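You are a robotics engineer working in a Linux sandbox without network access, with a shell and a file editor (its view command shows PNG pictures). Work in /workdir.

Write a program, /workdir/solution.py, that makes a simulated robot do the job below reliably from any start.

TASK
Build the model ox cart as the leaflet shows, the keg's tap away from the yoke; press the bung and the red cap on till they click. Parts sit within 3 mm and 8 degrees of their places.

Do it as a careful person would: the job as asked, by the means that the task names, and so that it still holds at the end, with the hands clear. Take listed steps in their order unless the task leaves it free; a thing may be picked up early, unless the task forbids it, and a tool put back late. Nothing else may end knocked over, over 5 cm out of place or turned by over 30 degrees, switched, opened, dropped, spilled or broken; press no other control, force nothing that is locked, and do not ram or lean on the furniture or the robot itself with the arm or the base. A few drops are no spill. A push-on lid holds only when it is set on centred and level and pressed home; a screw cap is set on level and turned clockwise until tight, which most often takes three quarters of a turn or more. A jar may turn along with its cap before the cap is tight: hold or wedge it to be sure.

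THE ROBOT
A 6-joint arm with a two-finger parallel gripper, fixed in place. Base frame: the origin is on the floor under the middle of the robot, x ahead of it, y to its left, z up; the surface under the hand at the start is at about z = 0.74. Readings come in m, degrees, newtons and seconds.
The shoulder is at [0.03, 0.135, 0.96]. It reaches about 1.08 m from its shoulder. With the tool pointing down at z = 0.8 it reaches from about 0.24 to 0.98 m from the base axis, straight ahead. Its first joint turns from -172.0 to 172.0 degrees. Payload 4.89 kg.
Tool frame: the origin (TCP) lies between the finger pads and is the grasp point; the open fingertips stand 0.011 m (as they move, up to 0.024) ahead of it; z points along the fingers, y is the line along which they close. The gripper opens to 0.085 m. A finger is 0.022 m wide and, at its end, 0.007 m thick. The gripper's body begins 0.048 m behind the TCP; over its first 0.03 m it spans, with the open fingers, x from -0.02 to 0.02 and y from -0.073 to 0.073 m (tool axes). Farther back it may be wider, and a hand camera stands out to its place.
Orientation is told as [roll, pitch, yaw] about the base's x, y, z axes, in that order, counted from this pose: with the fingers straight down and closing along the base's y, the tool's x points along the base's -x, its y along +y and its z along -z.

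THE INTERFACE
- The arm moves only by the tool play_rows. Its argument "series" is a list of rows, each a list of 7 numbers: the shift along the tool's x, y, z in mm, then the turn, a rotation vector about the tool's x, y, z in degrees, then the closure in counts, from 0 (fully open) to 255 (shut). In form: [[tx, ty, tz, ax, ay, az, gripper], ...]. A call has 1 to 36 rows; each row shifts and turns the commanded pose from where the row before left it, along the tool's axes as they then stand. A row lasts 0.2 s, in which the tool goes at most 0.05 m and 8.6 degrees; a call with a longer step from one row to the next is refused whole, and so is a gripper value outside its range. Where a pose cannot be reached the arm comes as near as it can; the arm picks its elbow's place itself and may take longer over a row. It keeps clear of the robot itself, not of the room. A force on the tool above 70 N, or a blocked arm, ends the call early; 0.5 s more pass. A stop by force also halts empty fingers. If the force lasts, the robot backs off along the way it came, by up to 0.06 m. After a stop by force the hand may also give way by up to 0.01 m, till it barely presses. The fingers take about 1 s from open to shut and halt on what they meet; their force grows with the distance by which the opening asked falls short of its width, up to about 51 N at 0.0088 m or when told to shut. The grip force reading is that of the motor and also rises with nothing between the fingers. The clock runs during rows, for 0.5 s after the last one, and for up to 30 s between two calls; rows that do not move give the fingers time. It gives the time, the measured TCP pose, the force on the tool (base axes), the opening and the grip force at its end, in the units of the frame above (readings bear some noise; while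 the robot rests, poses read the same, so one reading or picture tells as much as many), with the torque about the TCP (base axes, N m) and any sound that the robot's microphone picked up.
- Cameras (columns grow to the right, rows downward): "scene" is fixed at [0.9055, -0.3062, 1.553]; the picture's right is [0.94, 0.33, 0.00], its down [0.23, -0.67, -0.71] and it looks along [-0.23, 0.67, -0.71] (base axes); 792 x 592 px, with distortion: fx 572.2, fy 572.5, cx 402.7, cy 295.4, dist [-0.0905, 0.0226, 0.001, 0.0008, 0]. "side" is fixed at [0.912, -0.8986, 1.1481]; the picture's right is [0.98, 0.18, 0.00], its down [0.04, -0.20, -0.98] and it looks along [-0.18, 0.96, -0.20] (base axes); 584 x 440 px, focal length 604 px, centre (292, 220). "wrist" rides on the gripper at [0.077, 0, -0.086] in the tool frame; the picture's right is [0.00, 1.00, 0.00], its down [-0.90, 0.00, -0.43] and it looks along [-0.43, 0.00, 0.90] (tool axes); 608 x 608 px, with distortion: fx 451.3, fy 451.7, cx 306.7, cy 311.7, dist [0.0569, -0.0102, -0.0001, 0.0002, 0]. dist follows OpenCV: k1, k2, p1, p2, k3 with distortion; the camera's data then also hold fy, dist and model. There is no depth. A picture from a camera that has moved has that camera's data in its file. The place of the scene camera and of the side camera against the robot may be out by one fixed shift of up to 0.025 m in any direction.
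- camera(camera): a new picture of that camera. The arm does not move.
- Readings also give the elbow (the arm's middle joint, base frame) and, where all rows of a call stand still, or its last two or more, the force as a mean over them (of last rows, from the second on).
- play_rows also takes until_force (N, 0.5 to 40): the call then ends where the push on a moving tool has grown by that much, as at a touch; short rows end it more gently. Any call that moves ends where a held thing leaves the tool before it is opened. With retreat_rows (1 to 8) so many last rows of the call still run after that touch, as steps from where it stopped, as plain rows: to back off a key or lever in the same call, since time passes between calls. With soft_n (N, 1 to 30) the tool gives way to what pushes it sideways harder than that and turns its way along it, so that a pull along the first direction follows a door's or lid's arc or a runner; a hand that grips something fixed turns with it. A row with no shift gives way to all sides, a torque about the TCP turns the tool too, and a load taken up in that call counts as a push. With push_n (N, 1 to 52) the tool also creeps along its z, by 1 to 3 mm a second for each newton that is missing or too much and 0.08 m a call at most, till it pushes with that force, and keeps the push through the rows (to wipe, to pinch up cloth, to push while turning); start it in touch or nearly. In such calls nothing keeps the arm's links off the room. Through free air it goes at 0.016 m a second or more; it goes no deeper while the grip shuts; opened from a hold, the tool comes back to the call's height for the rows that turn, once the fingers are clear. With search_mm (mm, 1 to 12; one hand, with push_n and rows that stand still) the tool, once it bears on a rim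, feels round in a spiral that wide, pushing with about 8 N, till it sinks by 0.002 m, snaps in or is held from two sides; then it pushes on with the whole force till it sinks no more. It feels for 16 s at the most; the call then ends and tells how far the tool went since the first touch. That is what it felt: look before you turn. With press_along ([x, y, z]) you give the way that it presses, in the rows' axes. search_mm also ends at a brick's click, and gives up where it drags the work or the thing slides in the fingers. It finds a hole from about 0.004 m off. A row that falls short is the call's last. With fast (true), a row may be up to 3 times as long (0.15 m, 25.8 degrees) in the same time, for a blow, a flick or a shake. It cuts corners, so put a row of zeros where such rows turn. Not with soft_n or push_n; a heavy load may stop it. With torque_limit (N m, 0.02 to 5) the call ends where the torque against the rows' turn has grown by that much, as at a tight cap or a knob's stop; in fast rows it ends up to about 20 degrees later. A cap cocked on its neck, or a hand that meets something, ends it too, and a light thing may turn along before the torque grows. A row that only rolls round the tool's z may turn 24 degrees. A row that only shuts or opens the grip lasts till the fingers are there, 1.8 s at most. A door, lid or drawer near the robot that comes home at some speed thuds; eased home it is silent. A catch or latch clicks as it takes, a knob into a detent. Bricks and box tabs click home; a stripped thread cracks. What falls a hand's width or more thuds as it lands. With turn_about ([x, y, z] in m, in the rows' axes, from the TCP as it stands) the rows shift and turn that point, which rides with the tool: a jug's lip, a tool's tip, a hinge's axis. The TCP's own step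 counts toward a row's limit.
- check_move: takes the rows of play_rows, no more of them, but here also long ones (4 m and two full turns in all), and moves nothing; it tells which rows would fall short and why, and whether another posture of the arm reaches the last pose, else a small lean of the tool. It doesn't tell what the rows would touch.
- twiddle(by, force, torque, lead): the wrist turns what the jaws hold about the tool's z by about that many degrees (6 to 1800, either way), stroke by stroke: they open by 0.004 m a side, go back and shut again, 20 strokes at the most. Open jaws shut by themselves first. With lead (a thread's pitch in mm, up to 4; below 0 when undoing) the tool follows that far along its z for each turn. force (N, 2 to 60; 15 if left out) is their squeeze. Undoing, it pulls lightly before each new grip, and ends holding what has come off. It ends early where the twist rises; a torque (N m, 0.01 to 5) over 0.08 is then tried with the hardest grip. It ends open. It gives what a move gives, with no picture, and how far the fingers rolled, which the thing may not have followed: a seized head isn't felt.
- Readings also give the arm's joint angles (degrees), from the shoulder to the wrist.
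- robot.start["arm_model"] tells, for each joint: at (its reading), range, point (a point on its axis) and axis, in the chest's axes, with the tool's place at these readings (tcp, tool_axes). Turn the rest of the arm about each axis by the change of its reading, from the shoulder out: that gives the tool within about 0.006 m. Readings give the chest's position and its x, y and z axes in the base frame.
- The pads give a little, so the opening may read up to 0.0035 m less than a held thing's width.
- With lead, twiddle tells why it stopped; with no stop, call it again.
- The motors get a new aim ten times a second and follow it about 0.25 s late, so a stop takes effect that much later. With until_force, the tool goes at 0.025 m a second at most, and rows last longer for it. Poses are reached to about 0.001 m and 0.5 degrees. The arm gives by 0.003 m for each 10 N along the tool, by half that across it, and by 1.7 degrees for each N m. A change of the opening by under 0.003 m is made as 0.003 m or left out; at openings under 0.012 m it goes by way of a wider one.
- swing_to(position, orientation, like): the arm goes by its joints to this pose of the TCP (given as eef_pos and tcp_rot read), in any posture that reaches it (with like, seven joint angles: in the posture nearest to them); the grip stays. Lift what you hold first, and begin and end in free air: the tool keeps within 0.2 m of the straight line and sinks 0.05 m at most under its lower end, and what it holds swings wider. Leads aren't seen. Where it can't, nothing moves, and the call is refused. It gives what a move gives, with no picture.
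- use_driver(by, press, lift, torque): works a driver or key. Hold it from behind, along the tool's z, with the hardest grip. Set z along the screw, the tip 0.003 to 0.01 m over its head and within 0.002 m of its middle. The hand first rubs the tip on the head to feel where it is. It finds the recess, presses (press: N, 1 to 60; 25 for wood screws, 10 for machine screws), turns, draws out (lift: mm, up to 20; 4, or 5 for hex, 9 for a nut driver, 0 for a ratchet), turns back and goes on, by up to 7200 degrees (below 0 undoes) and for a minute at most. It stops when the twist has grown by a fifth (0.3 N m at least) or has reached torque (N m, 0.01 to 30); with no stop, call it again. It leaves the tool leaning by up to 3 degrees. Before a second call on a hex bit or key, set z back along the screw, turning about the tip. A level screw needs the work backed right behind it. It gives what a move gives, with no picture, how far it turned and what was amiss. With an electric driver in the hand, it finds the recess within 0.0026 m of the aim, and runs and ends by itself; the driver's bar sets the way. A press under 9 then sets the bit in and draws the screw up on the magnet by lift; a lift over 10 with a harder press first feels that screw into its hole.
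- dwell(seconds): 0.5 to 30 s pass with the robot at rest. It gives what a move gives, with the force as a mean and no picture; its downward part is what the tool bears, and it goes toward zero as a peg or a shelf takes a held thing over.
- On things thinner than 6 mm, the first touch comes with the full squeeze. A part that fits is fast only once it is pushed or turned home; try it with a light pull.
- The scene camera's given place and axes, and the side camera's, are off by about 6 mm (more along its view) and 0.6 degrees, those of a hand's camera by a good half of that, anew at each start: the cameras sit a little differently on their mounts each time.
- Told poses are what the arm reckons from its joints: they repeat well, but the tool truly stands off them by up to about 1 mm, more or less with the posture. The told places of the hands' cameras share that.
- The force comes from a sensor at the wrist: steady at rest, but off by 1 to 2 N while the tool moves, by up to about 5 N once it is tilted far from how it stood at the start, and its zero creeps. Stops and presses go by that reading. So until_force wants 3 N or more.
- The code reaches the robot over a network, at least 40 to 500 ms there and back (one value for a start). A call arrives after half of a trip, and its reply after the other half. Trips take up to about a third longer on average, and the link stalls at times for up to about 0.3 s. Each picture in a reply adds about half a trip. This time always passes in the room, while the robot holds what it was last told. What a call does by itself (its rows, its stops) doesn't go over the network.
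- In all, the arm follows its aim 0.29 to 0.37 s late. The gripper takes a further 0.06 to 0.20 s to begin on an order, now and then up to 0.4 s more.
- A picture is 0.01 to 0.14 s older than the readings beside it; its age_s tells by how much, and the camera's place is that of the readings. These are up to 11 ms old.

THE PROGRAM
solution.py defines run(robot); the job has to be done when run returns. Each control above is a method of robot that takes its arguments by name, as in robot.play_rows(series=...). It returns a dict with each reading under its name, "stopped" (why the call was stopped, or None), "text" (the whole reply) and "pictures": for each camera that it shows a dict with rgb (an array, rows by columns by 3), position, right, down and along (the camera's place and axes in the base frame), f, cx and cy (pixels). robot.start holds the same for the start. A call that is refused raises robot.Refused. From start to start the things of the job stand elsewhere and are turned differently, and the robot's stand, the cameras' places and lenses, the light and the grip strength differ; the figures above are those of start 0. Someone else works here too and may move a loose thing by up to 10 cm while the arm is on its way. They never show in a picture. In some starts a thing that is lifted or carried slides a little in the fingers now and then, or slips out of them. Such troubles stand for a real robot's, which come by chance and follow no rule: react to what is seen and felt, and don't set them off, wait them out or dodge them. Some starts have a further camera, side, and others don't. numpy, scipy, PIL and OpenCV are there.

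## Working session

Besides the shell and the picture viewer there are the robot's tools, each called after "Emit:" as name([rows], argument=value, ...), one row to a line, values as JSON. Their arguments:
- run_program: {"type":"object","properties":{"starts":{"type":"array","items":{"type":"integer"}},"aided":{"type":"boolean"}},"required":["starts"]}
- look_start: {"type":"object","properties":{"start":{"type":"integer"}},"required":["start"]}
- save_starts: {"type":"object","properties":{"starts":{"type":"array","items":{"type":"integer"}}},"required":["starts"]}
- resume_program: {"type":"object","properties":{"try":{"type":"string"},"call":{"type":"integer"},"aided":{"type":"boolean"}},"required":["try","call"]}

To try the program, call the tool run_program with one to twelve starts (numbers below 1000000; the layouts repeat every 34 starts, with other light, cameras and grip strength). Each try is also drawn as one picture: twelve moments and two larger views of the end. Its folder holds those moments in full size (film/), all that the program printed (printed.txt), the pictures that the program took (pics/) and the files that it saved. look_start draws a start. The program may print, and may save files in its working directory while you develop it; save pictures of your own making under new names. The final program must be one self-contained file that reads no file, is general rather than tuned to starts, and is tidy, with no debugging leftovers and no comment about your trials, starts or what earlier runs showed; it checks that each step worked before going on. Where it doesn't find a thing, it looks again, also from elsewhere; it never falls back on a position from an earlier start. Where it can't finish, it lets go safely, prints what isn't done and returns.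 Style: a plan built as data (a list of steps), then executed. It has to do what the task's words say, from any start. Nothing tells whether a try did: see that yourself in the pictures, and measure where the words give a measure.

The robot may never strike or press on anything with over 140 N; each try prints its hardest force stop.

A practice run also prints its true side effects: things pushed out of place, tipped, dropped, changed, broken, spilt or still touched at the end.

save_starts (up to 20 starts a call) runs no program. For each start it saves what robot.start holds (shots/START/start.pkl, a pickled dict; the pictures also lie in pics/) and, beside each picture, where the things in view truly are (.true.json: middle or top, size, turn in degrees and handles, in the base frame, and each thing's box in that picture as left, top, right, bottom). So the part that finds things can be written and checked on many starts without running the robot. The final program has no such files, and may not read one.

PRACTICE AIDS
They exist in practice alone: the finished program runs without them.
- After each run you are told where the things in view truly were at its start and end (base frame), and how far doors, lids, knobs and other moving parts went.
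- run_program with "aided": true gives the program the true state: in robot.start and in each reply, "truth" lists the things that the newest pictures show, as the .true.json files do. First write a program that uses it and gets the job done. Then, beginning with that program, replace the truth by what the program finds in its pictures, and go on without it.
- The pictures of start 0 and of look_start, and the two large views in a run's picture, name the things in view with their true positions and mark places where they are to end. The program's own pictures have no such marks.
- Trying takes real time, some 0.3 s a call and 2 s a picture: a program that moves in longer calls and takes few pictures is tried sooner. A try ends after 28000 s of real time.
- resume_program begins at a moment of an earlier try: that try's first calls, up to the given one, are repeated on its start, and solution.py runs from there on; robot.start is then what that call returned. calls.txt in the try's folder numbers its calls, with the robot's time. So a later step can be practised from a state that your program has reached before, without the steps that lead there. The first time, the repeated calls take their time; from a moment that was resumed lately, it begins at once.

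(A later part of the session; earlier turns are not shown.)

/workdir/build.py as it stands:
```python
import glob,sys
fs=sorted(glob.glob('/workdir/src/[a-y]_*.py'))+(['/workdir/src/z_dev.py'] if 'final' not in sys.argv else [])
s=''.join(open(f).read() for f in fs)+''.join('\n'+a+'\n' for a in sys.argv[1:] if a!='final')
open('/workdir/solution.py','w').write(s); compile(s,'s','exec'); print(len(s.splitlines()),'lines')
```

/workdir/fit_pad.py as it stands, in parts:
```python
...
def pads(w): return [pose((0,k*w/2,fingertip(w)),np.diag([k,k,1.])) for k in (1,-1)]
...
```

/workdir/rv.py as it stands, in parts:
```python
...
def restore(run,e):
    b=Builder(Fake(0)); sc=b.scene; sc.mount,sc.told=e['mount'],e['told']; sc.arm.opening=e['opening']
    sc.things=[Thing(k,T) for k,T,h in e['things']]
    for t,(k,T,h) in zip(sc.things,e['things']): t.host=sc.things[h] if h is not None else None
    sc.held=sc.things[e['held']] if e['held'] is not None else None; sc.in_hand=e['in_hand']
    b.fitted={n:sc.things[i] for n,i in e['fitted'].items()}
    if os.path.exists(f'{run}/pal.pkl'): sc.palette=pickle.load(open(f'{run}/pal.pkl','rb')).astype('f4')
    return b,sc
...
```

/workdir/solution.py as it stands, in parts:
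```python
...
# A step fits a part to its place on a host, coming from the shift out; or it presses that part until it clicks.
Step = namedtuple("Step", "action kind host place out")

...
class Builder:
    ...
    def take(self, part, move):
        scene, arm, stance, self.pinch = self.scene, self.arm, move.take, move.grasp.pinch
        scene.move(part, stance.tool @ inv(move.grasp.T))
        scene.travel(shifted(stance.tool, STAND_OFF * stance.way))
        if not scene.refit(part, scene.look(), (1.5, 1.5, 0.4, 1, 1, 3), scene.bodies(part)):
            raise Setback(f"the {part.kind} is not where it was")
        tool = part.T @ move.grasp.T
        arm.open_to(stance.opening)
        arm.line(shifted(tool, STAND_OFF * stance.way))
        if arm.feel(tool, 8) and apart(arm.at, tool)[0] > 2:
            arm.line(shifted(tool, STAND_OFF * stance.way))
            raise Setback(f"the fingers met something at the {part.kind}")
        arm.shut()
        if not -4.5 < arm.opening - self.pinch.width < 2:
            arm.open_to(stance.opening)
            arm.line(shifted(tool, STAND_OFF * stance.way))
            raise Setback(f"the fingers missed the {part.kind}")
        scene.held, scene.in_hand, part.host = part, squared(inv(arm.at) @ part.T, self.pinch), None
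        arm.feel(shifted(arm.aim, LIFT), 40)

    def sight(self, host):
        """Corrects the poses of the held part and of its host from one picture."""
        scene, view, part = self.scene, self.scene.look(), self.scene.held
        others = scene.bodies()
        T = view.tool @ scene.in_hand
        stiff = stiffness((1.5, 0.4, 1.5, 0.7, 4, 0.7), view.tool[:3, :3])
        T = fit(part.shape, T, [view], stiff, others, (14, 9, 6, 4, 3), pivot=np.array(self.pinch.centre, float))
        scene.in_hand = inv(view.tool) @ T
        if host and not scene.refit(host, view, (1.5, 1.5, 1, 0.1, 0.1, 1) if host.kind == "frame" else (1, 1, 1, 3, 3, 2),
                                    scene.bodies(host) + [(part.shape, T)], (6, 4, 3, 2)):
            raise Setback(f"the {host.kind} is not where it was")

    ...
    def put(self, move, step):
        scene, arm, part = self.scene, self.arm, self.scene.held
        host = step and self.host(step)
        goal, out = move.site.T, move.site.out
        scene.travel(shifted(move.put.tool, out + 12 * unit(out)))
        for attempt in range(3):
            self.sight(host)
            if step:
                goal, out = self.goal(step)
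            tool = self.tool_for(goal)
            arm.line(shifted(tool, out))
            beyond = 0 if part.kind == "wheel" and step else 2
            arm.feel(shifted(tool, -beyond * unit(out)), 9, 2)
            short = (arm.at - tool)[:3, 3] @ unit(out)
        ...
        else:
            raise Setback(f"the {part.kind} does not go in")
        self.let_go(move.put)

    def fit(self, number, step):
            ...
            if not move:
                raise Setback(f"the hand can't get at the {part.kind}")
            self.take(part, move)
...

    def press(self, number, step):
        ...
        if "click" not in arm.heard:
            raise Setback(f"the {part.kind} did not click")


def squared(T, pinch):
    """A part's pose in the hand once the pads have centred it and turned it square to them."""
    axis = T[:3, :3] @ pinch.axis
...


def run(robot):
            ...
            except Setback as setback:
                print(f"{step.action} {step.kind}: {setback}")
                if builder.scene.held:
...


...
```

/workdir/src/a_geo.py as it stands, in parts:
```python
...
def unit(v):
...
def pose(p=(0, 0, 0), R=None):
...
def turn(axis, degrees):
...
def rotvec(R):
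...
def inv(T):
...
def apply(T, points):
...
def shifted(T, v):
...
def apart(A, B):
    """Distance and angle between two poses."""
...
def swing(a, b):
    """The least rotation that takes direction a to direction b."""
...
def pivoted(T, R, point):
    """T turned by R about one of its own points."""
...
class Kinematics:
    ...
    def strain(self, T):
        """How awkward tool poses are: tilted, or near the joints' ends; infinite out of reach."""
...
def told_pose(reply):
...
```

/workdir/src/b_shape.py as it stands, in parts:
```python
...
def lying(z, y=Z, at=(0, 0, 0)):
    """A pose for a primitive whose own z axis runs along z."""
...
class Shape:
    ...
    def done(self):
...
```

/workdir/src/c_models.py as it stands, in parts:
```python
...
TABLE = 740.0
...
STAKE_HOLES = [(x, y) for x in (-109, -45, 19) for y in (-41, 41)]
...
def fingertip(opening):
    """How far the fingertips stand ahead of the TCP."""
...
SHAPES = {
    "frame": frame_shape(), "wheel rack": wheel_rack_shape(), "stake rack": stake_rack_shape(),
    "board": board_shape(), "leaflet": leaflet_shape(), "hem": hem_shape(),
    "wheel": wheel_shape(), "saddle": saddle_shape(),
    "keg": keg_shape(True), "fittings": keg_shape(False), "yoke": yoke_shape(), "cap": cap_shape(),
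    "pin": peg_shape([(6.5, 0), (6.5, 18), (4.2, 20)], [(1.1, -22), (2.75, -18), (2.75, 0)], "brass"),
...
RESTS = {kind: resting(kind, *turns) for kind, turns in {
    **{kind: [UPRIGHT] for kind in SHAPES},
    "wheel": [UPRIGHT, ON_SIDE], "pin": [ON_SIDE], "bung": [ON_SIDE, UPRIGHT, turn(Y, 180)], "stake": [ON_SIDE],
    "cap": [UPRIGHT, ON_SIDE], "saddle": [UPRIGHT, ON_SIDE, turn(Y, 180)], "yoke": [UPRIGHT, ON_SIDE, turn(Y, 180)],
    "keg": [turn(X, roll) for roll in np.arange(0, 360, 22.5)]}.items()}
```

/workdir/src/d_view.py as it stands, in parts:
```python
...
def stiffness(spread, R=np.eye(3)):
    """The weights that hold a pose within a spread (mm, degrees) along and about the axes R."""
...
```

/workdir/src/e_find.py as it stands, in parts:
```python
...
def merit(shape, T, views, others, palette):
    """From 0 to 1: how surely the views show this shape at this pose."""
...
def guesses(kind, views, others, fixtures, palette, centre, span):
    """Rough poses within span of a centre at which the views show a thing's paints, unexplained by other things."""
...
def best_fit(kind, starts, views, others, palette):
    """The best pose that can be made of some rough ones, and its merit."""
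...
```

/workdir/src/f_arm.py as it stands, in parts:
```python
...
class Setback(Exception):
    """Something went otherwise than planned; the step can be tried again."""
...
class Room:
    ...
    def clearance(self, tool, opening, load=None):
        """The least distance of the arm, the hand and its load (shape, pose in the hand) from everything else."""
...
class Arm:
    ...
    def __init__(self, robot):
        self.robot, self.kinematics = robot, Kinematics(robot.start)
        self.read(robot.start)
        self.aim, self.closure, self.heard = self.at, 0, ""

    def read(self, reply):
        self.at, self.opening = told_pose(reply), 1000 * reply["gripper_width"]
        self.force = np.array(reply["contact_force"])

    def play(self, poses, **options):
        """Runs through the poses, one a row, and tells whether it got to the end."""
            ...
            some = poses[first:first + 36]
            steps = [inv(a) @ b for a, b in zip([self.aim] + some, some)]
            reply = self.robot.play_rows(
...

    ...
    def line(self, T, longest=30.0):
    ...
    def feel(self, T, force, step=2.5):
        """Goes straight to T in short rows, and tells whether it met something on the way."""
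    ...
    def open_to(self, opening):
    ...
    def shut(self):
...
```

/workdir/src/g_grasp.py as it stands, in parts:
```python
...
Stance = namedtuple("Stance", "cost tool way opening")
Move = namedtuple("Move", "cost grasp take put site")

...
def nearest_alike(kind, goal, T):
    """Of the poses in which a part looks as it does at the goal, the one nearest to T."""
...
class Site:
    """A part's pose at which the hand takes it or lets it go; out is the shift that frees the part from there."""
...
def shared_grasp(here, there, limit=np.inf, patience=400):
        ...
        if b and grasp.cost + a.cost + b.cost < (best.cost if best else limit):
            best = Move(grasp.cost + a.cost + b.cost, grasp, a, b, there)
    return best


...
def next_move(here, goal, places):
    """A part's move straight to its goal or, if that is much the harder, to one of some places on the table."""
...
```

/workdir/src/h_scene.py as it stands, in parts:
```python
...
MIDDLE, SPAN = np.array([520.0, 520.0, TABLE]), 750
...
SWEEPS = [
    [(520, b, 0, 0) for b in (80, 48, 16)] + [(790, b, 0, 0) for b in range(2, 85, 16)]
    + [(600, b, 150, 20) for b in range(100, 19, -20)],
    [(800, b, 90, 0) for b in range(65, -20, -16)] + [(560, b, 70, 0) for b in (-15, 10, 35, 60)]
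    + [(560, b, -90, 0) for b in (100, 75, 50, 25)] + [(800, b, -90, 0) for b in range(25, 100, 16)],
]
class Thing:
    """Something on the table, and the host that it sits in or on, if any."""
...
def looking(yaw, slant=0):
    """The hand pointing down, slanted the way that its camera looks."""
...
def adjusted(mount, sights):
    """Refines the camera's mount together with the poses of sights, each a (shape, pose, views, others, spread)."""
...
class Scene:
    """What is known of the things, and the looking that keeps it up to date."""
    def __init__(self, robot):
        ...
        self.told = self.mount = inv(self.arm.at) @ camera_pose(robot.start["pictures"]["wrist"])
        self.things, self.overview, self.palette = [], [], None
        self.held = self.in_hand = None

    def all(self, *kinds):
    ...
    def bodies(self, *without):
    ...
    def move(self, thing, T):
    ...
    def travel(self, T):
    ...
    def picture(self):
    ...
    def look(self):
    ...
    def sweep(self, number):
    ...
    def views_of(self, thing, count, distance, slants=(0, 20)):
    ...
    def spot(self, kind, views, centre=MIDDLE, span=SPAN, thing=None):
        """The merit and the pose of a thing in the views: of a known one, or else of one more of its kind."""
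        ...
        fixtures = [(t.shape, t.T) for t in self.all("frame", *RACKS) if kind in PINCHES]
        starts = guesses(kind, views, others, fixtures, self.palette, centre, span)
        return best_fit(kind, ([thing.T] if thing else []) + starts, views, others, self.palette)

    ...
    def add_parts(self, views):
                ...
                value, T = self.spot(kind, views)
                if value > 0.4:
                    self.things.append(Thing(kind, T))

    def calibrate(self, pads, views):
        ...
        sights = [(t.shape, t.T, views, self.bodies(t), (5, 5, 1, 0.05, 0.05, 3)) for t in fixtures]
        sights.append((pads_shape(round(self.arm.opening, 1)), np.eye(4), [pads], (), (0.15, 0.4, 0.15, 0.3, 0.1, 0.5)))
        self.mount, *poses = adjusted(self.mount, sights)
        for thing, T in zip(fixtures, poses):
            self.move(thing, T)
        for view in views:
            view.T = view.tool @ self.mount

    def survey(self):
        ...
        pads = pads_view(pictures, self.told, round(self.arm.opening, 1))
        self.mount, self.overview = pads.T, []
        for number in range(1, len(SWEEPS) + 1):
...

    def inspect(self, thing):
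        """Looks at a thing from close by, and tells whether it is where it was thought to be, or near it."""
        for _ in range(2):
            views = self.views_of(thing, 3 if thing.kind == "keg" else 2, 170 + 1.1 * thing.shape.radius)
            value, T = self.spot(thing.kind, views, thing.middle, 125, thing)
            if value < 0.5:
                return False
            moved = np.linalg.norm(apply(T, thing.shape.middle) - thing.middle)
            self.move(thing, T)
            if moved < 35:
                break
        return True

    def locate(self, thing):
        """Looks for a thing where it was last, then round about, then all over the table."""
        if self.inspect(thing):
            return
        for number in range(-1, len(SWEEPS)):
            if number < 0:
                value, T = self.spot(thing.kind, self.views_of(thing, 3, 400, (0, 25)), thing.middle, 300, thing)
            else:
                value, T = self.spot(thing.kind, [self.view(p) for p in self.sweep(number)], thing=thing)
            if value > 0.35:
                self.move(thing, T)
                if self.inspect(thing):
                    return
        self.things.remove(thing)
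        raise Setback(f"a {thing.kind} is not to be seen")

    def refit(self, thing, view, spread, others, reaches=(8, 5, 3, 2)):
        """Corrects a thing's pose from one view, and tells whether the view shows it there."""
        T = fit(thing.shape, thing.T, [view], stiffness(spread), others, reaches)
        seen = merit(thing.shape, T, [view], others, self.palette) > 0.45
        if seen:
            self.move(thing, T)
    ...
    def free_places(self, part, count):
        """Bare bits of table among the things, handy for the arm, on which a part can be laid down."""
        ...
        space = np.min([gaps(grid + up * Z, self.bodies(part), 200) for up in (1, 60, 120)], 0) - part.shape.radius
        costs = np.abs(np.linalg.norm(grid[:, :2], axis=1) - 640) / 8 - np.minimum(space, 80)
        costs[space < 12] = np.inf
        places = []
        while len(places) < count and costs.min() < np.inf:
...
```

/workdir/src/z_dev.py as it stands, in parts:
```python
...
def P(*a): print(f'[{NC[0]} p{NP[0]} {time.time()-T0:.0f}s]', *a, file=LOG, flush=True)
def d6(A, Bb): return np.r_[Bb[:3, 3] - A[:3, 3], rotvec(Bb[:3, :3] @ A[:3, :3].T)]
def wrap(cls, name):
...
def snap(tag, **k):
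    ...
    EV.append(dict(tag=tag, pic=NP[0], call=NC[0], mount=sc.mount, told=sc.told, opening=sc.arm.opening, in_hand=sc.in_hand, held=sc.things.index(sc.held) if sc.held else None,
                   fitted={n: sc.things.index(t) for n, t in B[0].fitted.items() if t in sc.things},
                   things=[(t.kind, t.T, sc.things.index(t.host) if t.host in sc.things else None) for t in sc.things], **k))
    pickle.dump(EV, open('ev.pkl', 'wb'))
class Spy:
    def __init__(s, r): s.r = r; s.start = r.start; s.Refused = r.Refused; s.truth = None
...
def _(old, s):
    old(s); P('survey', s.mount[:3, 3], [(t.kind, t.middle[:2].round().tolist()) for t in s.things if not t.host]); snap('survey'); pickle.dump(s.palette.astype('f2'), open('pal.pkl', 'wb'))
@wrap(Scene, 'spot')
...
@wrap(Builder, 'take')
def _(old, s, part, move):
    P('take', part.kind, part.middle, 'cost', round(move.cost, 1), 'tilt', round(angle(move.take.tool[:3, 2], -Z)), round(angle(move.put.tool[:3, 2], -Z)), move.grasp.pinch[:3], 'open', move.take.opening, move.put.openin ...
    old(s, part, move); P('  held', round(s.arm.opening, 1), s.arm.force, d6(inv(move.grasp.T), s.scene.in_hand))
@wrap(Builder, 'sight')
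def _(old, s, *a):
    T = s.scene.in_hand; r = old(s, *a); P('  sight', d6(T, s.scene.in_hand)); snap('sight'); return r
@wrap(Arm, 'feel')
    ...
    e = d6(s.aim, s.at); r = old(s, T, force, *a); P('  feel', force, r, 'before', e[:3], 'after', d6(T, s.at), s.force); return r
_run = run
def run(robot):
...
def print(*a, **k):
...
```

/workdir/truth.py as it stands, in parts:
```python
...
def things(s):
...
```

View /workdir/v/a.png

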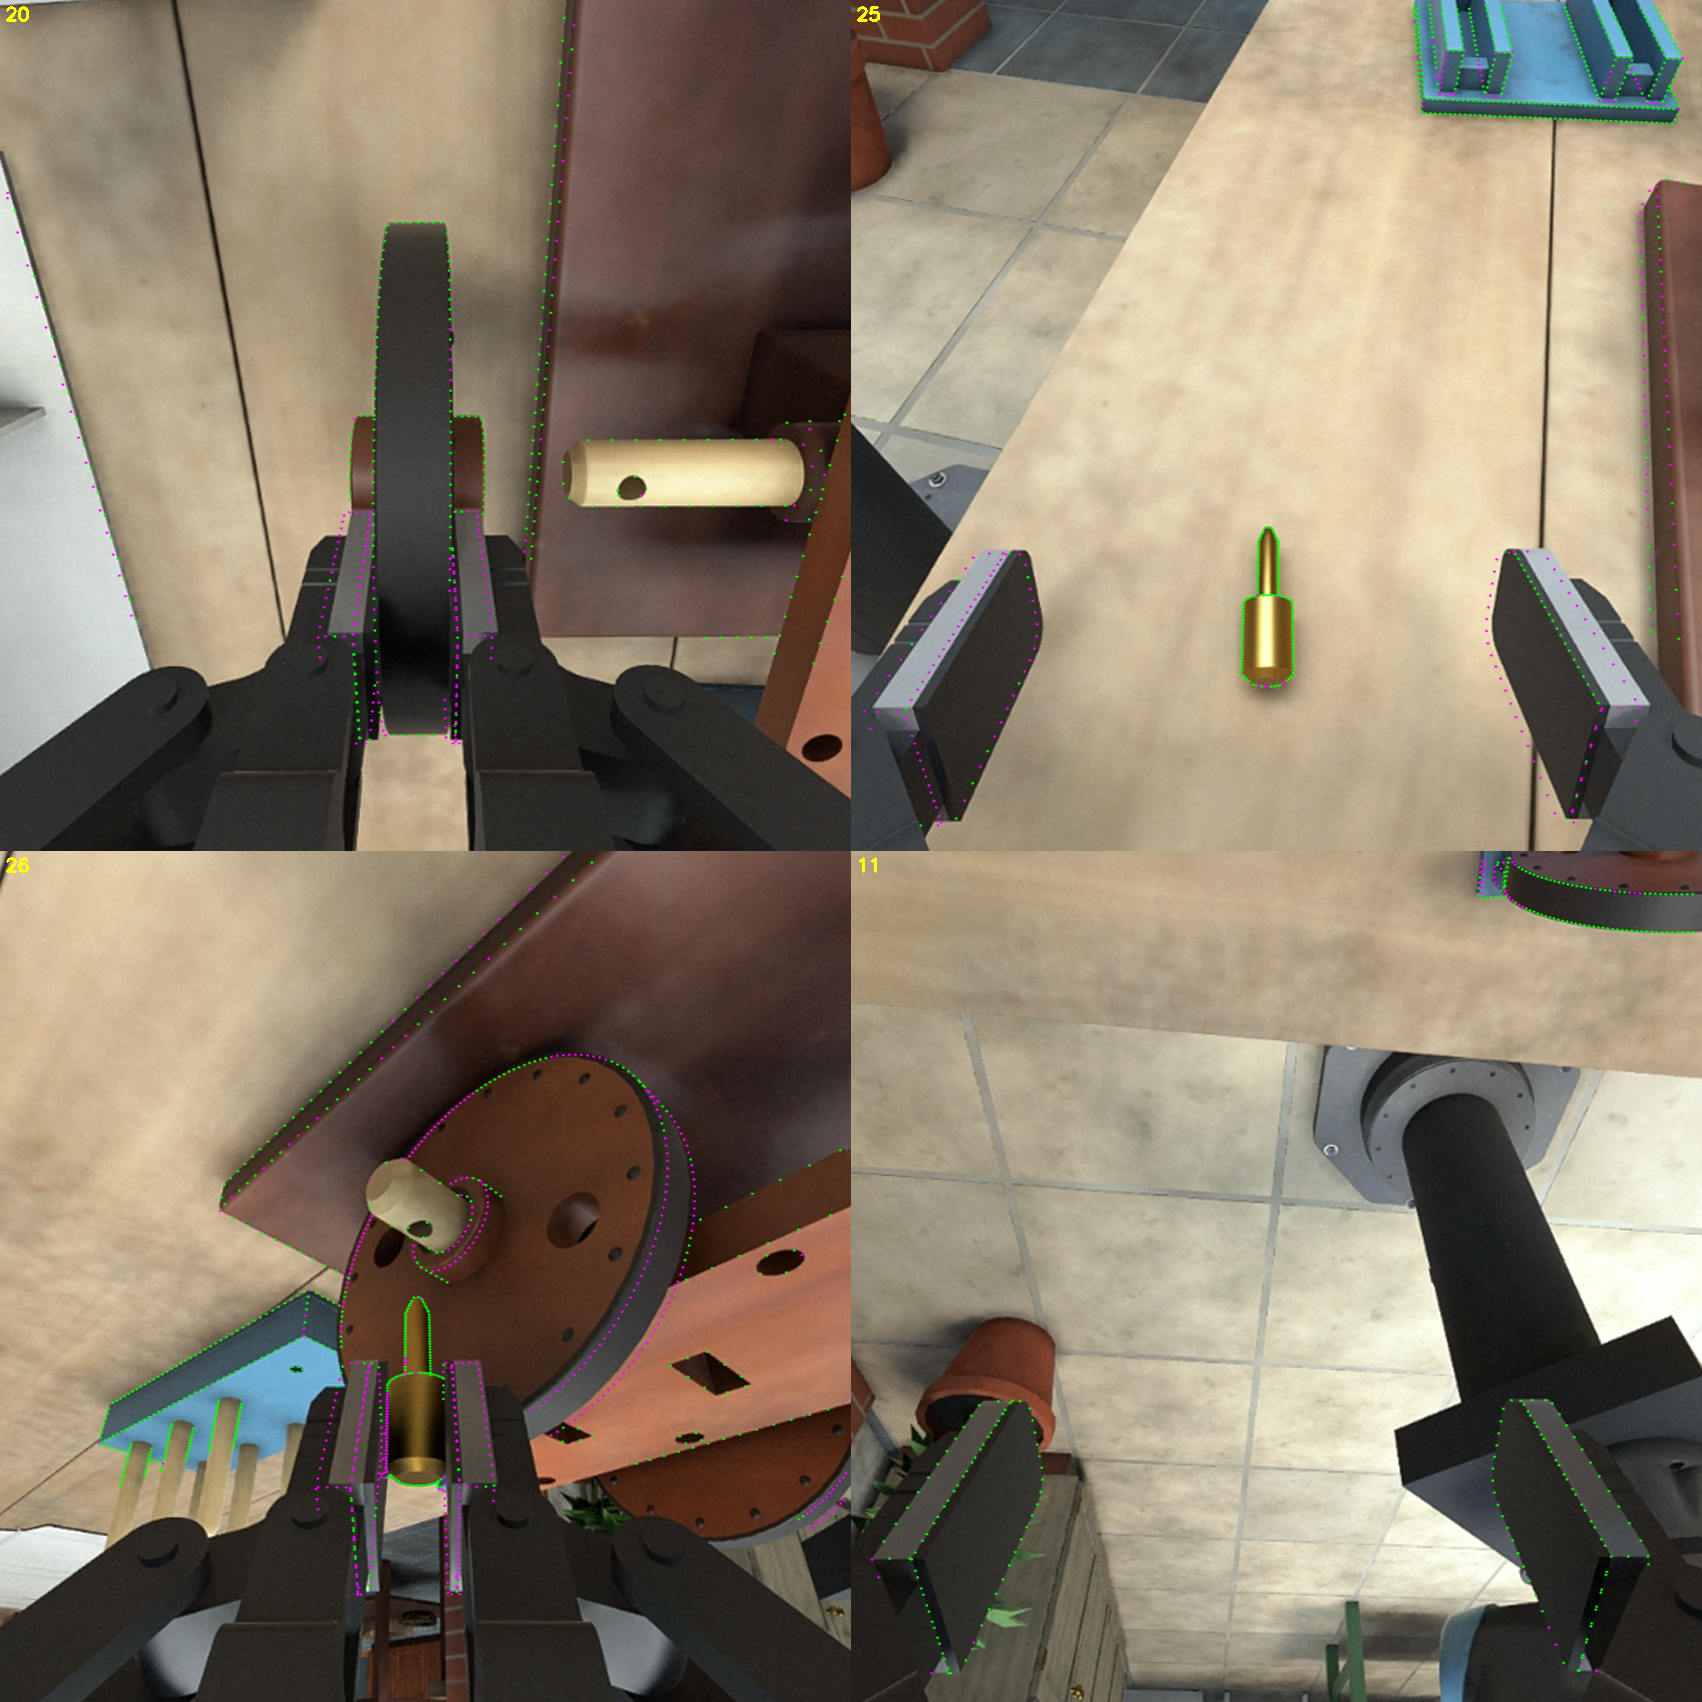

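```bash
cd /workdir && python - <<'E'
s=open('/workdir/src/f_arm.py').read()
s=s.replace('''        self.robot, self.kinematics = robot, Kinematics(robot.start)
        self.read(robot.start)
        self.aim, self.closure, self.heard = self.at, 0, ""

    def read(self, reply):
        self.at, self.opening = told_pose(reply), 1000 * reply["gripper_width"]
''','''        self.robot, self.kinematics, self.pads = robot, Kinematics(robot.start), np.eye(4)
        self.read(robot.start)
        self.aim, self.closure, self.heard = self.at, 0, ""

    def reckon_from(self, pads):
        """Takes the place where the pads truly are for the tool frame."""
        self.pads, self.aim, self.at = self.pads @ pads, self.aim @ pads, self.at @ pads

    def read(self, reply):
        self.at, self.opening = told_pose(reply) @ self.pads, 1000 * reply["gripper_width"]
''')
s=s.replace("steps = [inv(a) @ b for a, b in zip([self.aim] + some, some)]","steps = [self.pads @ inv(a) @ b @ inv(self.pads) for a, b in zip([self.aim] + some, some)]")
open('/workdir/src/f_arm.py','w').write(s)

s=open('/workdir/src/h_scene.py').read()
s=s.replace('''    [(520, b, 0, 0) for b in (80, 48, 16)] + [(790, b, 0, 0) for b in range(2, 85, 16)]
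    + [(600, b, 150, 20) for b in range(100, 19, -20)],''','''    [(500, b, 0, 0) for b in (80, 48, 16)] + [(790, b, 0, 0) for b in range(2, 85, 16)]
    + [(700, b, 0, 35) for b in (68, 52, 36, 20)],''')
s=s.replace('''(0.15, 0.4, 0.15, 0.3, 0.1, 0.5)))
        self.mount, *poses = adjusted(self.mount, sights)
        for thing, T in zip(fixtures, poses):
            self.move(thing, T)
        for view in views:
            view.T = view.tool @ self.mount
''','''(0.6, 0.6, 0.3, 0.2, 0.15, 0.4)))
        mount, *poses, shift = adjusted(self.mount, sights)
        for thing, T in zip(fixtures, poses):
            self.move(thing, T)
        for view in views:
            view.T = view.tool @ mount
        self.mount, self.told = inv(shift) @ mount, inv(shift) @ self.told
        self.arm.reckon_from(shift)
''')
a=s.index('    def inspect('); b=s.index('    def refit(')
s=s[:a]+'''    def inspect(self, thing):
        """Looks at a thing from close by, and tells whether it is where it was thought to be, or near it."""
        for _ in range(2):
            views = self.views_of(thing, 3 if thing.kind == "keg" else 2, 170 + 1.1 * thing.shape.radius)
            value, T = self.spot(thing.kind, views, thing.middle, 125, thing)
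            if value < 0.5:
                return False
            moved = np.linalg.norm(apply(T, thing.shape.middle) - thing.middle)
            self.move(thing, T)
            if moved < 35:
                break
        return True

    def locate(self, thing):
        """Looks for a thing where it was last, then round about, then all over the table."""
        self.decoys = []
        if self.inspect(thing):
            return
        for number in range(-1, len(SWEEPS)):
            if number < 0:
                views, region = self.views_of(thing, 3, 400, (0, 25)), (thing.middle, 320)
            else:
                views, region = [self.view(p) for p in self.sweep(number + 1)], (MIDDLE, SPAN)
            for _ in range(3):
                value, T = self.spot(thing.kind, views, *region, thing)
                if value < 0.35:
                    break
                self.move(thing, T)
                if self.inspect(thing):
                    return
                self.decoys.append(apply(T, thing.shape.middle))
        raise Setback(f"a {thing.kind} is not to be seen")

'''+s[b:]
s=s.replace('''        starts = guesses(kind, views, others, fixtures, self.palette, centre, span)
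        return best_fit(kind, ([thing.T] if thing else []) + starts, views, others, self.palette)''','''        starts = ([thing.T] if thing else []) + guesses(kind, views, others, fixtures, self.palette, centre, span)
        starts = [T for T in starts if all(np.linalg.norm(apply(T, SHAPES[kind].middle) - d) > 15 for d in self.decoys)]
        return best_fit(kind, starts, views, others, self.palette)''')
s=s.replace("self.things, self.overview, self.palette = [], [], None","self.things, self.decoys, self.palette = [], [], None")
s=s.replace("self.mount, self.overview = pads.T, []","self.mount, views = pads.T, []").replace("self.overview","views")
s=s.replace('''                if value > 0.4:
                    self.things.append(Thing(kind, T))''','''                self.things.append(Thing(kind, T if value > 0.3 else pose(MIDDLE - 100 * Z)))''')
s=s.replace('''- np.minimum(space, 80)
''','''- np.minimum(space, 80)
        costs += np.linalg.norm(grid - part.middle, axis=1) / 12
''')
open('/workdir/src/h_scene.py','w').write(s)

s=open('/workdir/src/g_grasp.py').read()
s=s.replace('Move = namedtuple("Move", "cost grasp take put site")','Move = namedtuple("Move", "cost grasp take put origin site")')
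s=s.replace("grasp, a, b, there)","grasp, a, b, here, there)")
open('/workdir/src/g_grasp.py','w').write(s)
E
cat > src/i_job.py <<'E'


# ---------------------------------------------------------------- the job

# A part's place is given in its host's frame, and out is the shift from which it comes in.
Step = namedtuple("Step", "action kind host place out", defaults=[None] * 4)

PLAN = [
    Step("survey", "table"),
    *[Step("fit", "wheel", "frame", lying(Y, at=(-45, 67 * side, 78)), 61 * side * Y) for side in (1, -1)],
    *[Step("fit", "pin", "frame", pose((-45, 91.8 * side, 85.8)), 28 * Z) for side in (1, -1)],
    *[Step("fit", "saddle", "frame", pose((x, 0, 104)), 17 * Z) for x in (-73, -17)],
    Step("fit", "keg", "frame", pose((-45, 0, 140)), 20 * Z),
    Step("fit", "bung", "keg", pose((0, 0, 28.5)), 14 * Z),
    Step("press", "bung"),
    *[Step("fit", "stake", "frame", pose((x, y, 104)), 18 * Z) for x, y in STAKE_HOLES],
    Step("fit", "yoke", "frame", pose((135.4, 0, 104)), 28 * Z),
    Step("fit", "cap", "frame", pose((135.4, 0, 118)), 14 * Z),
    Step("press", "cap"),
    Step("check", "cart"),
]
LIFT, STAND_OFF, TRIES = 30 * Z, 42, 8
CLICKS = ("bung", "cap")


def squared(T, pinch):
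    """A part's pose in the hand once the pads have centred it and turned it square to them."""
    axis = T[:3, :3] @ pinch.axis
    T = pivoted(T, swing(axis, np.sign(axis[1]) * Y), np.array(pinch.centre, float))
    return shifted(T, -apply(T, pinch.centre)[1] * Y)


class Builder:
    """Carries out the steps of the plan. For each step that is done, done holds the part that it dealt with."""

    def __init__(self, robot):
        self.scene = Scene(robot)
        self.arm, self.done, self.move = self.scene.arm, {}, None

    def host(self, step):
        return self.scene.all(step.host)[0]

    def goal(self, step):
        T = self.host(step).T
        return T @ step.place, T[:3, :3] @ step.out

    def undo(self, part):
        """Counts a part, and what sits on it, as loose again."""
        for rider in [part] + [t for t in self.scene.things if t.host is part]:
            self.done = {number: thing for number, thing in self.done.items() if thing is not rider}
            rider.host = None

    # ---- handling one part

    def take(self, part):
        scene, arm, stance, grasp = self.scene, self.arm, self.move.take, self.move.grasp
        part.T, lift = stance.tool @ inv(grasp.T), self.move.origin.out
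        scene.travel(shifted(stance.tool, STAND_OFF * stance.way))
        if not scene.refit(part, scene.look(), (1.5, 1.5, 0.4, 1, 1, 3), scene.bodies(part)):
            part.host = None
            raise Setback(f"the {part.kind} is not where it was")
        tool = part.T @ grasp.T
        arm.open_to(stance.opening)
        arm.line(shifted(tool, STAND_OFF * stance.way))
        stopped = arm.feel(tool, 8) and apart(arm.at, tool)[0] > 2
        part.host = None
        if not stopped:
            arm.shut()
        if stopped or not -4.5 < arm.opening - grasp.pinch.width < 2:
            arm.open_to(stance.opening)
            arm.line(shifted(tool, STAND_OFF * stance.way))
            raise Setback(f"the fingers did not get hold of the {part.kind}")
        scene.held, scene.in_hand = part, squared(inv(arm.at) @ part.T, grasp.pinch)
        if arm.feel(shifted(arm.aim, lift), 40, 4):
            raise Setback(f"the {part.kind} did not come along")

    def sight(self, host):
        """Corrects the poses of the held part, which may have slid, and of its host from one picture."""
        scene, view, part = self.scene, self.scene.look(), self.scene.held
        others, pivot = scene.bodies(), np.array(self.move.grasp.pinch.centre, float)
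        stiff = stiffness((2, 0.3, 2, 0.7, 5, 0.7), view.tool[:3, :3])
        best = (-1, None)
        for x, z, tip in sorted(itertools.product((0, -5, 5), (0, -4, 4, 9), (0, -12, 12, -25, 25)), key=np.linalg.norm):
            T = view.tool @ shifted(pivoted(scene.in_hand, turn(Y, tip), pivot), (x, 0, z))
            T = fit(part.shape, T, [view], stiff, others, (12, 8, 5, 3, 2), pivot=pivot)
            best = max(best, (agreement(part.shape, T, [view], others)[0] - np.linalg.norm((x, z, tip / 3)) / 150, T), key=lambda b: b[0])
            if best[0] > 0.62:
                break
        scene.in_hand = inv(view.tool) @ best[1]
        if host:
            spread = (1.5, 1.5, 1, 0.1, 0.1, 1) if host.kind == "frame" else (1, 1, 1, 3, 3, 2)
            if not scene.refit(host, view, spread, scene.bodies(host) + [(part.shape, best[1])], (6, 4, 3, 2)):
                self.doubted = host
                raise Setback(f"the {host.kind} is not where it was")

    def holds(self):
        return self.arm.opening > self.move.grasp.pinch.width - 6

    def let_go(self, stance):
        scene, arm = self.scene, self.arm
        scene.held.T, scene.held = arm.at @ scene.in_hand, None
        arm.open_to(stance.opening)
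        arm.feel(shifted(arm.aim, STAND_OFF * stance.way), 15, 5)

    def put(self, site, stance, step=None):
        """Brings the held part to a site, which is the place of a step or else a resting place."""
        scene, arm, part = self.scene, self.arm, self.scene.held
        goal, out = site.T, site.out
        scene.travel(shifted(stance.tool, out + 14 * unit(out)))
        for attempt in range(3):
            self.sight(step and self.host(step))
            if step:
                goal, out = self.goal(step)
            tool = nearest_alike(part.kind, goal, arm.aim @ scene.in_hand) @ inv(scene.in_hand)
            if step and scene.room().clearance(tool, arm.opening) < -1.5:
                raise Setback(f"the {part.kind} has slid too far in the fingers")
            arm.line(shifted(tool, out))
            beyond = 0 if part.kind == "wheel" and step else 2
            arm.feel(shifted(tool, -beyond * unit(out)), 9, 2)
            short = (arm.at - tool)[:3, 3] @ unit(out)
            if not self.holds():
                raise Setback(f"the {part.kind} slipped out")
            if not step or short < (6 if part.kind in CLICKS else 2.5):
                return self.let_go(stance)
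            arm.line(shifted(tool, out + 5 * unit(out)))
        raise Setback(f"the {part.kind} does not go in")

    def sits(self, step, part, views):
        """Tells whether the views show a part in its place."""
        goal, others = nearest_alike(part.kind, self.goal(step)[0], part.T), self.scene.bodies(part)
        spread = (2, 0.5, 0.5, 6, 1, 1) if part.kind == "keg" else (0.4, 0.4, 3, 3, 3, 2)
        T = fit(part.shape, part.T, views, stiffness(spread, goal[:3, :3]), others, (6, 4, 3, 2), goal, 0 * X)
        self.scene.move(part, T)
        far, turned = apart(T, nearest_alike(part.kind, goal, T))
        proud = part.kind in CLICKS and list(self.done.values()).count(part) < 2
        return merit(part.shape, T, views, others, self.scene.palette) > 0.35 and far < (7 if proud else 2.7) and turned < 7 + 8 * proud

    def recover(self):
        """Empties the hand after a setback: notes where a part fell, or puts it back."""
        scene, arm, part = self.scene, self.arm, self.scene.held
        if part and self.holds():
            try:
                self.put(self.move.origin, self.move.take)
            except Setback:
                if self.holds():
                    raise
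        if scene.held:
            part.T, scene.held = pose(arm.at[:3, 3] * (1, 1, 0) + TABLE * Z) @ RESTS[part.kind][0], None
            arm.feel(shifted(arm.aim, 25 * Z), 10, 5)

    # ---- the steps

    def survey(self, number, step):
        self.scene.survey()

    def fit(self, number, step):
        scene = self.scene
        spares = [t for t in scene.all(step.kind) if t not in self.done.values()]
        part = min(spares, key=lambda t: np.linalg.norm(t.middle - self.goal(step)[0][:3, 3]))
        for _ in range(7):
            if not part.host:
                scene.locate(part)
            room = scene.room(part)
            goal = Site(room, part.kind, *self.goal(step))
            self.move = next_move(Site(room, part.kind, part.T, LIFT), goal, lambda: scene.free_places(part, 3))
            if not self.move:
                raise Setback(f"the hand can't get at the {part.kind}")
            self.arm.open_to(85 if part.host is None else self.move.take.opening)
            self.take(part)
            self.put(self.move.site, self.move.put, step if self.move.site is goal else None)
            if self.move.site is goal and self.sits(step, part, [scene.look()]):
                part.host = self.host(step)
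                return part
        raise Setback(f"the {part.kind} is not in its place")

    def press(self, number, step):
        scene, arm, part = self.scene, self.arm, self.done[number - 1]
        top, room = apply(part.T, part.shape.hi * Z), scene.room(part)
        tools = [pose(top + (fingertip(0) + 8) * Z, looking(yaw)) for yaw in range(0, 360, 15)]
        tool = min(tools, key=lambda T: arm.kinematics.strain(T) - min(room.clearance(T, 0), 10) + apart(T, arm.aim)[1] / 100)
        scene.travel(shifted(tool, 15 * Z))
        arm.shut()
        arm.heard = ""
        arm.feel(shifted(tool, -20 * Z), 4, 2)
        for force in (15, 30, 50):
            if "click" not in arm.heard:
                arm.play([arm.aim] * 8, push_n=force)
        arm.aim = arm.at
        arm.line(shifted(tool, 45 * Z))
        if "click" not in arm.heard:
            raise Setback(f"the {part.kind} did not click")
        return part

    def check(self, number, step):
        scene, frame = self.scene, self.scene.all("frame")[0]
        views = scene.views_of(frame, 4, 330, (0, 20))
        for n, part in list(self.done.items()):
            if PLAN[n].action == "fit" and not self.sits(PLAN[n], part, views):
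                print("not in place:", n, part.kind)

    def build(self):
        """Works through the plan, and returns the steps that could not be done."""
        setbacks = [0] * len(PLAN)
        while True:
            left = [n for n in range(len(PLAN)) if n not in self.done]
            if not left or setbacks[left[0]] >= TRIES:
                return left
            number, step = left[0], PLAN[left[0]]
            try:
                self.done[number] = getattr(self, step.action)(number, step)
            except Setback as setback:
                print(f"{step.action} {step.kind}: {setback}")
                setbacks[number] += 1
                self.recover()


def run(robot):
    builder = Builder(robot)
    left = builder.build()
    print("Not done: " + ", ".join(f"{PLAN[n].action} {PLAN[n].kind}" for n in left) if left else "The ox cart is built.")
E
python - <<'E'
s=open('/workdir/src/z_dev.py').read()
s=s.replace("B[0].fitted.items()","B[0].done.items()").replace("def _(old, s, part, move):","def _(old, s, part):\n    move = s.move").replace("old(s, part, move)","old(s, part)")
s=s.replace("_run = run",'''@wrap(Builder, 'sits')
def _(old, s, step, part, views):
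    r = old(s, step, part, views); g = nearest_alike(part.kind, s.goal(step)[0], part.T); D = inv(g) @ part.T
    P('  sits', part.kind, r, round(merit(part.shape, part.T, views, s.scene.bodies(part), s.scene.palette), 2), D[:3, 3], rotvec(D[:3, :3])); snap('sits'); return r
_run = run''')
s=s.replace("P('survey', s.mount[:3, 3],","P('survey', s.mount[:3, 3], d6(np.eye(4), s.arm.pads),")
s=s.replace("P('  sight', d6(T, s.scene.in_hand))","P('  sight', round(AG[0], 2), AG[1], d6(T, s.scene.in_hand))").replace("T = s.scene.in_hand; r =","T = s.scene.in_hand; AG[:] = 0, 0; r =")
s=s.replace("class Spy:",'''AG = [0, 0]; _agreement = agreement
def agreement(shape, *a):
    r = _agreement(shape, *a)
    if B[0] and B[0].scene.held and shape is B[0].scene.held.shape: AG[:] = max(AG[0], r[0]), AG[1] + 1
    return r
class Spy:''')
open('/workdir/src/z_dev.py','w').write(s)
s=open('/workdir/rv.py').read()
s=s.replace("b.fitted=","b.done=")
open('/workdir/rv.py','w').write(s)
E
python build.py
```

```text
1800 lines
```

Emit:
run_program(starts=[12])

```text
start 12: the program ran to its end; ended at 1043 s after 417 calls; force stops 0; side effects: none; picture: runs/010_start12/film.png
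truly, at the start (base frame, m): cart frame middle [0.562, 0.455, 0.803], turned -47.0 degrees; cart wheel middle [0.244, 0.516, 0.805], turned -35.0 degrees; linchpin middle [0.453, 0.278, 0.746], turned 60.0 degrees; cart wheel middle [0.287, 0.578, 0.805], turned -35.0 degrees; linchpin middle [0.416, 0.825, 0.746], turned -61.0 degrees; stake middle [0.315, 0.751, 0.799], turned -51.0 degrees; stake middle [0.347, 0.712, 0.799], turned -51.0 degrees; stake middle [0.378, 0.673, 0.799], turned -51.0 degrees; stake middle [0.276, 0.719, 0.799], turned -51.0 degrees; stake middle [0.308, 0.68, 0.799], turned -51.0 degrees; stake middle [0.339, 0.642, 0.799], turned -51.0 degrees; keg saddle middle [0.915, 0.168, 0.756], turned 44.0 degrees; keg saddle middle [0.652, 0.112, 0.758], turned 99.0 degrees; little keg middle [0.669, 0.238, 0.786], turned 38.0 degrees; yoke middle [0.803, 0.107, 0.788], turned -48.0 degrees; bung middle [0.742, 0.012, 0.749], turned 154.0 degrees
truly, at the end (base frame, m): cart frame middle [0.562, 0.457, 0.803], turned -47.0 degrees; cart wheel middle [0.482, 0.444, 0.817], turned -47.0 degrees; linchpin middle [0.598, 0.552, 0.825], turned -11.0 degrees; cart wheel middle [0.581, 0.535, 0.817], turned -47.0 degrees; linchpin middle [0.465, 0.428, 0.825], turned 135.0 degrees; stake middle [0.315, 0.751, 0.799], turned -51.0 degrees; stake middle [0.347, 0.712, 0.799], turned -51.0 degrees; stake middle [0.378, 0.673, 0.799], turned -51.0 degrees; stake middle [0.276, 0.719, 0.799], turned -51.0 degrees; stake middle [0.308, 0.68, 0.799], turned -51.0 degrees; stake middle [0.339, 0.642, 0.799], turned -51.0 degrees; keg saddle middle [0.551, 0.469, 0.849], turned 133.0 degrees; keg saddle middle [0.513, 0.51, 0.849], turned 133.0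 degrees; little keg middle [0.527, 0.496, 0.88], turned -47.0 degrees; yoke middle [0.803, 0.106, 0.788], turned -45.0 degrees; bung middle [0.535, 0.488, 0.913], turned -123.0 degrees
fit bung: the bung does not go in
fit bung: the bung does not go in
fit bung: the bung does not go in
fit bung: the bung does not go in
press bung: the bung did not click
press bung: the bung did not click
press bung: the bung did not click
press bung: the bung did not click
press bung: the bung did not click
press bung: the bung did not click
press bung: the bung did not click
press bung: the bung did not click
Not done: press bung, fit stake, fit stake, fit stake, fit stake, fit stake, fit stake, fit yoke, fit cap, press cap, check cart
```

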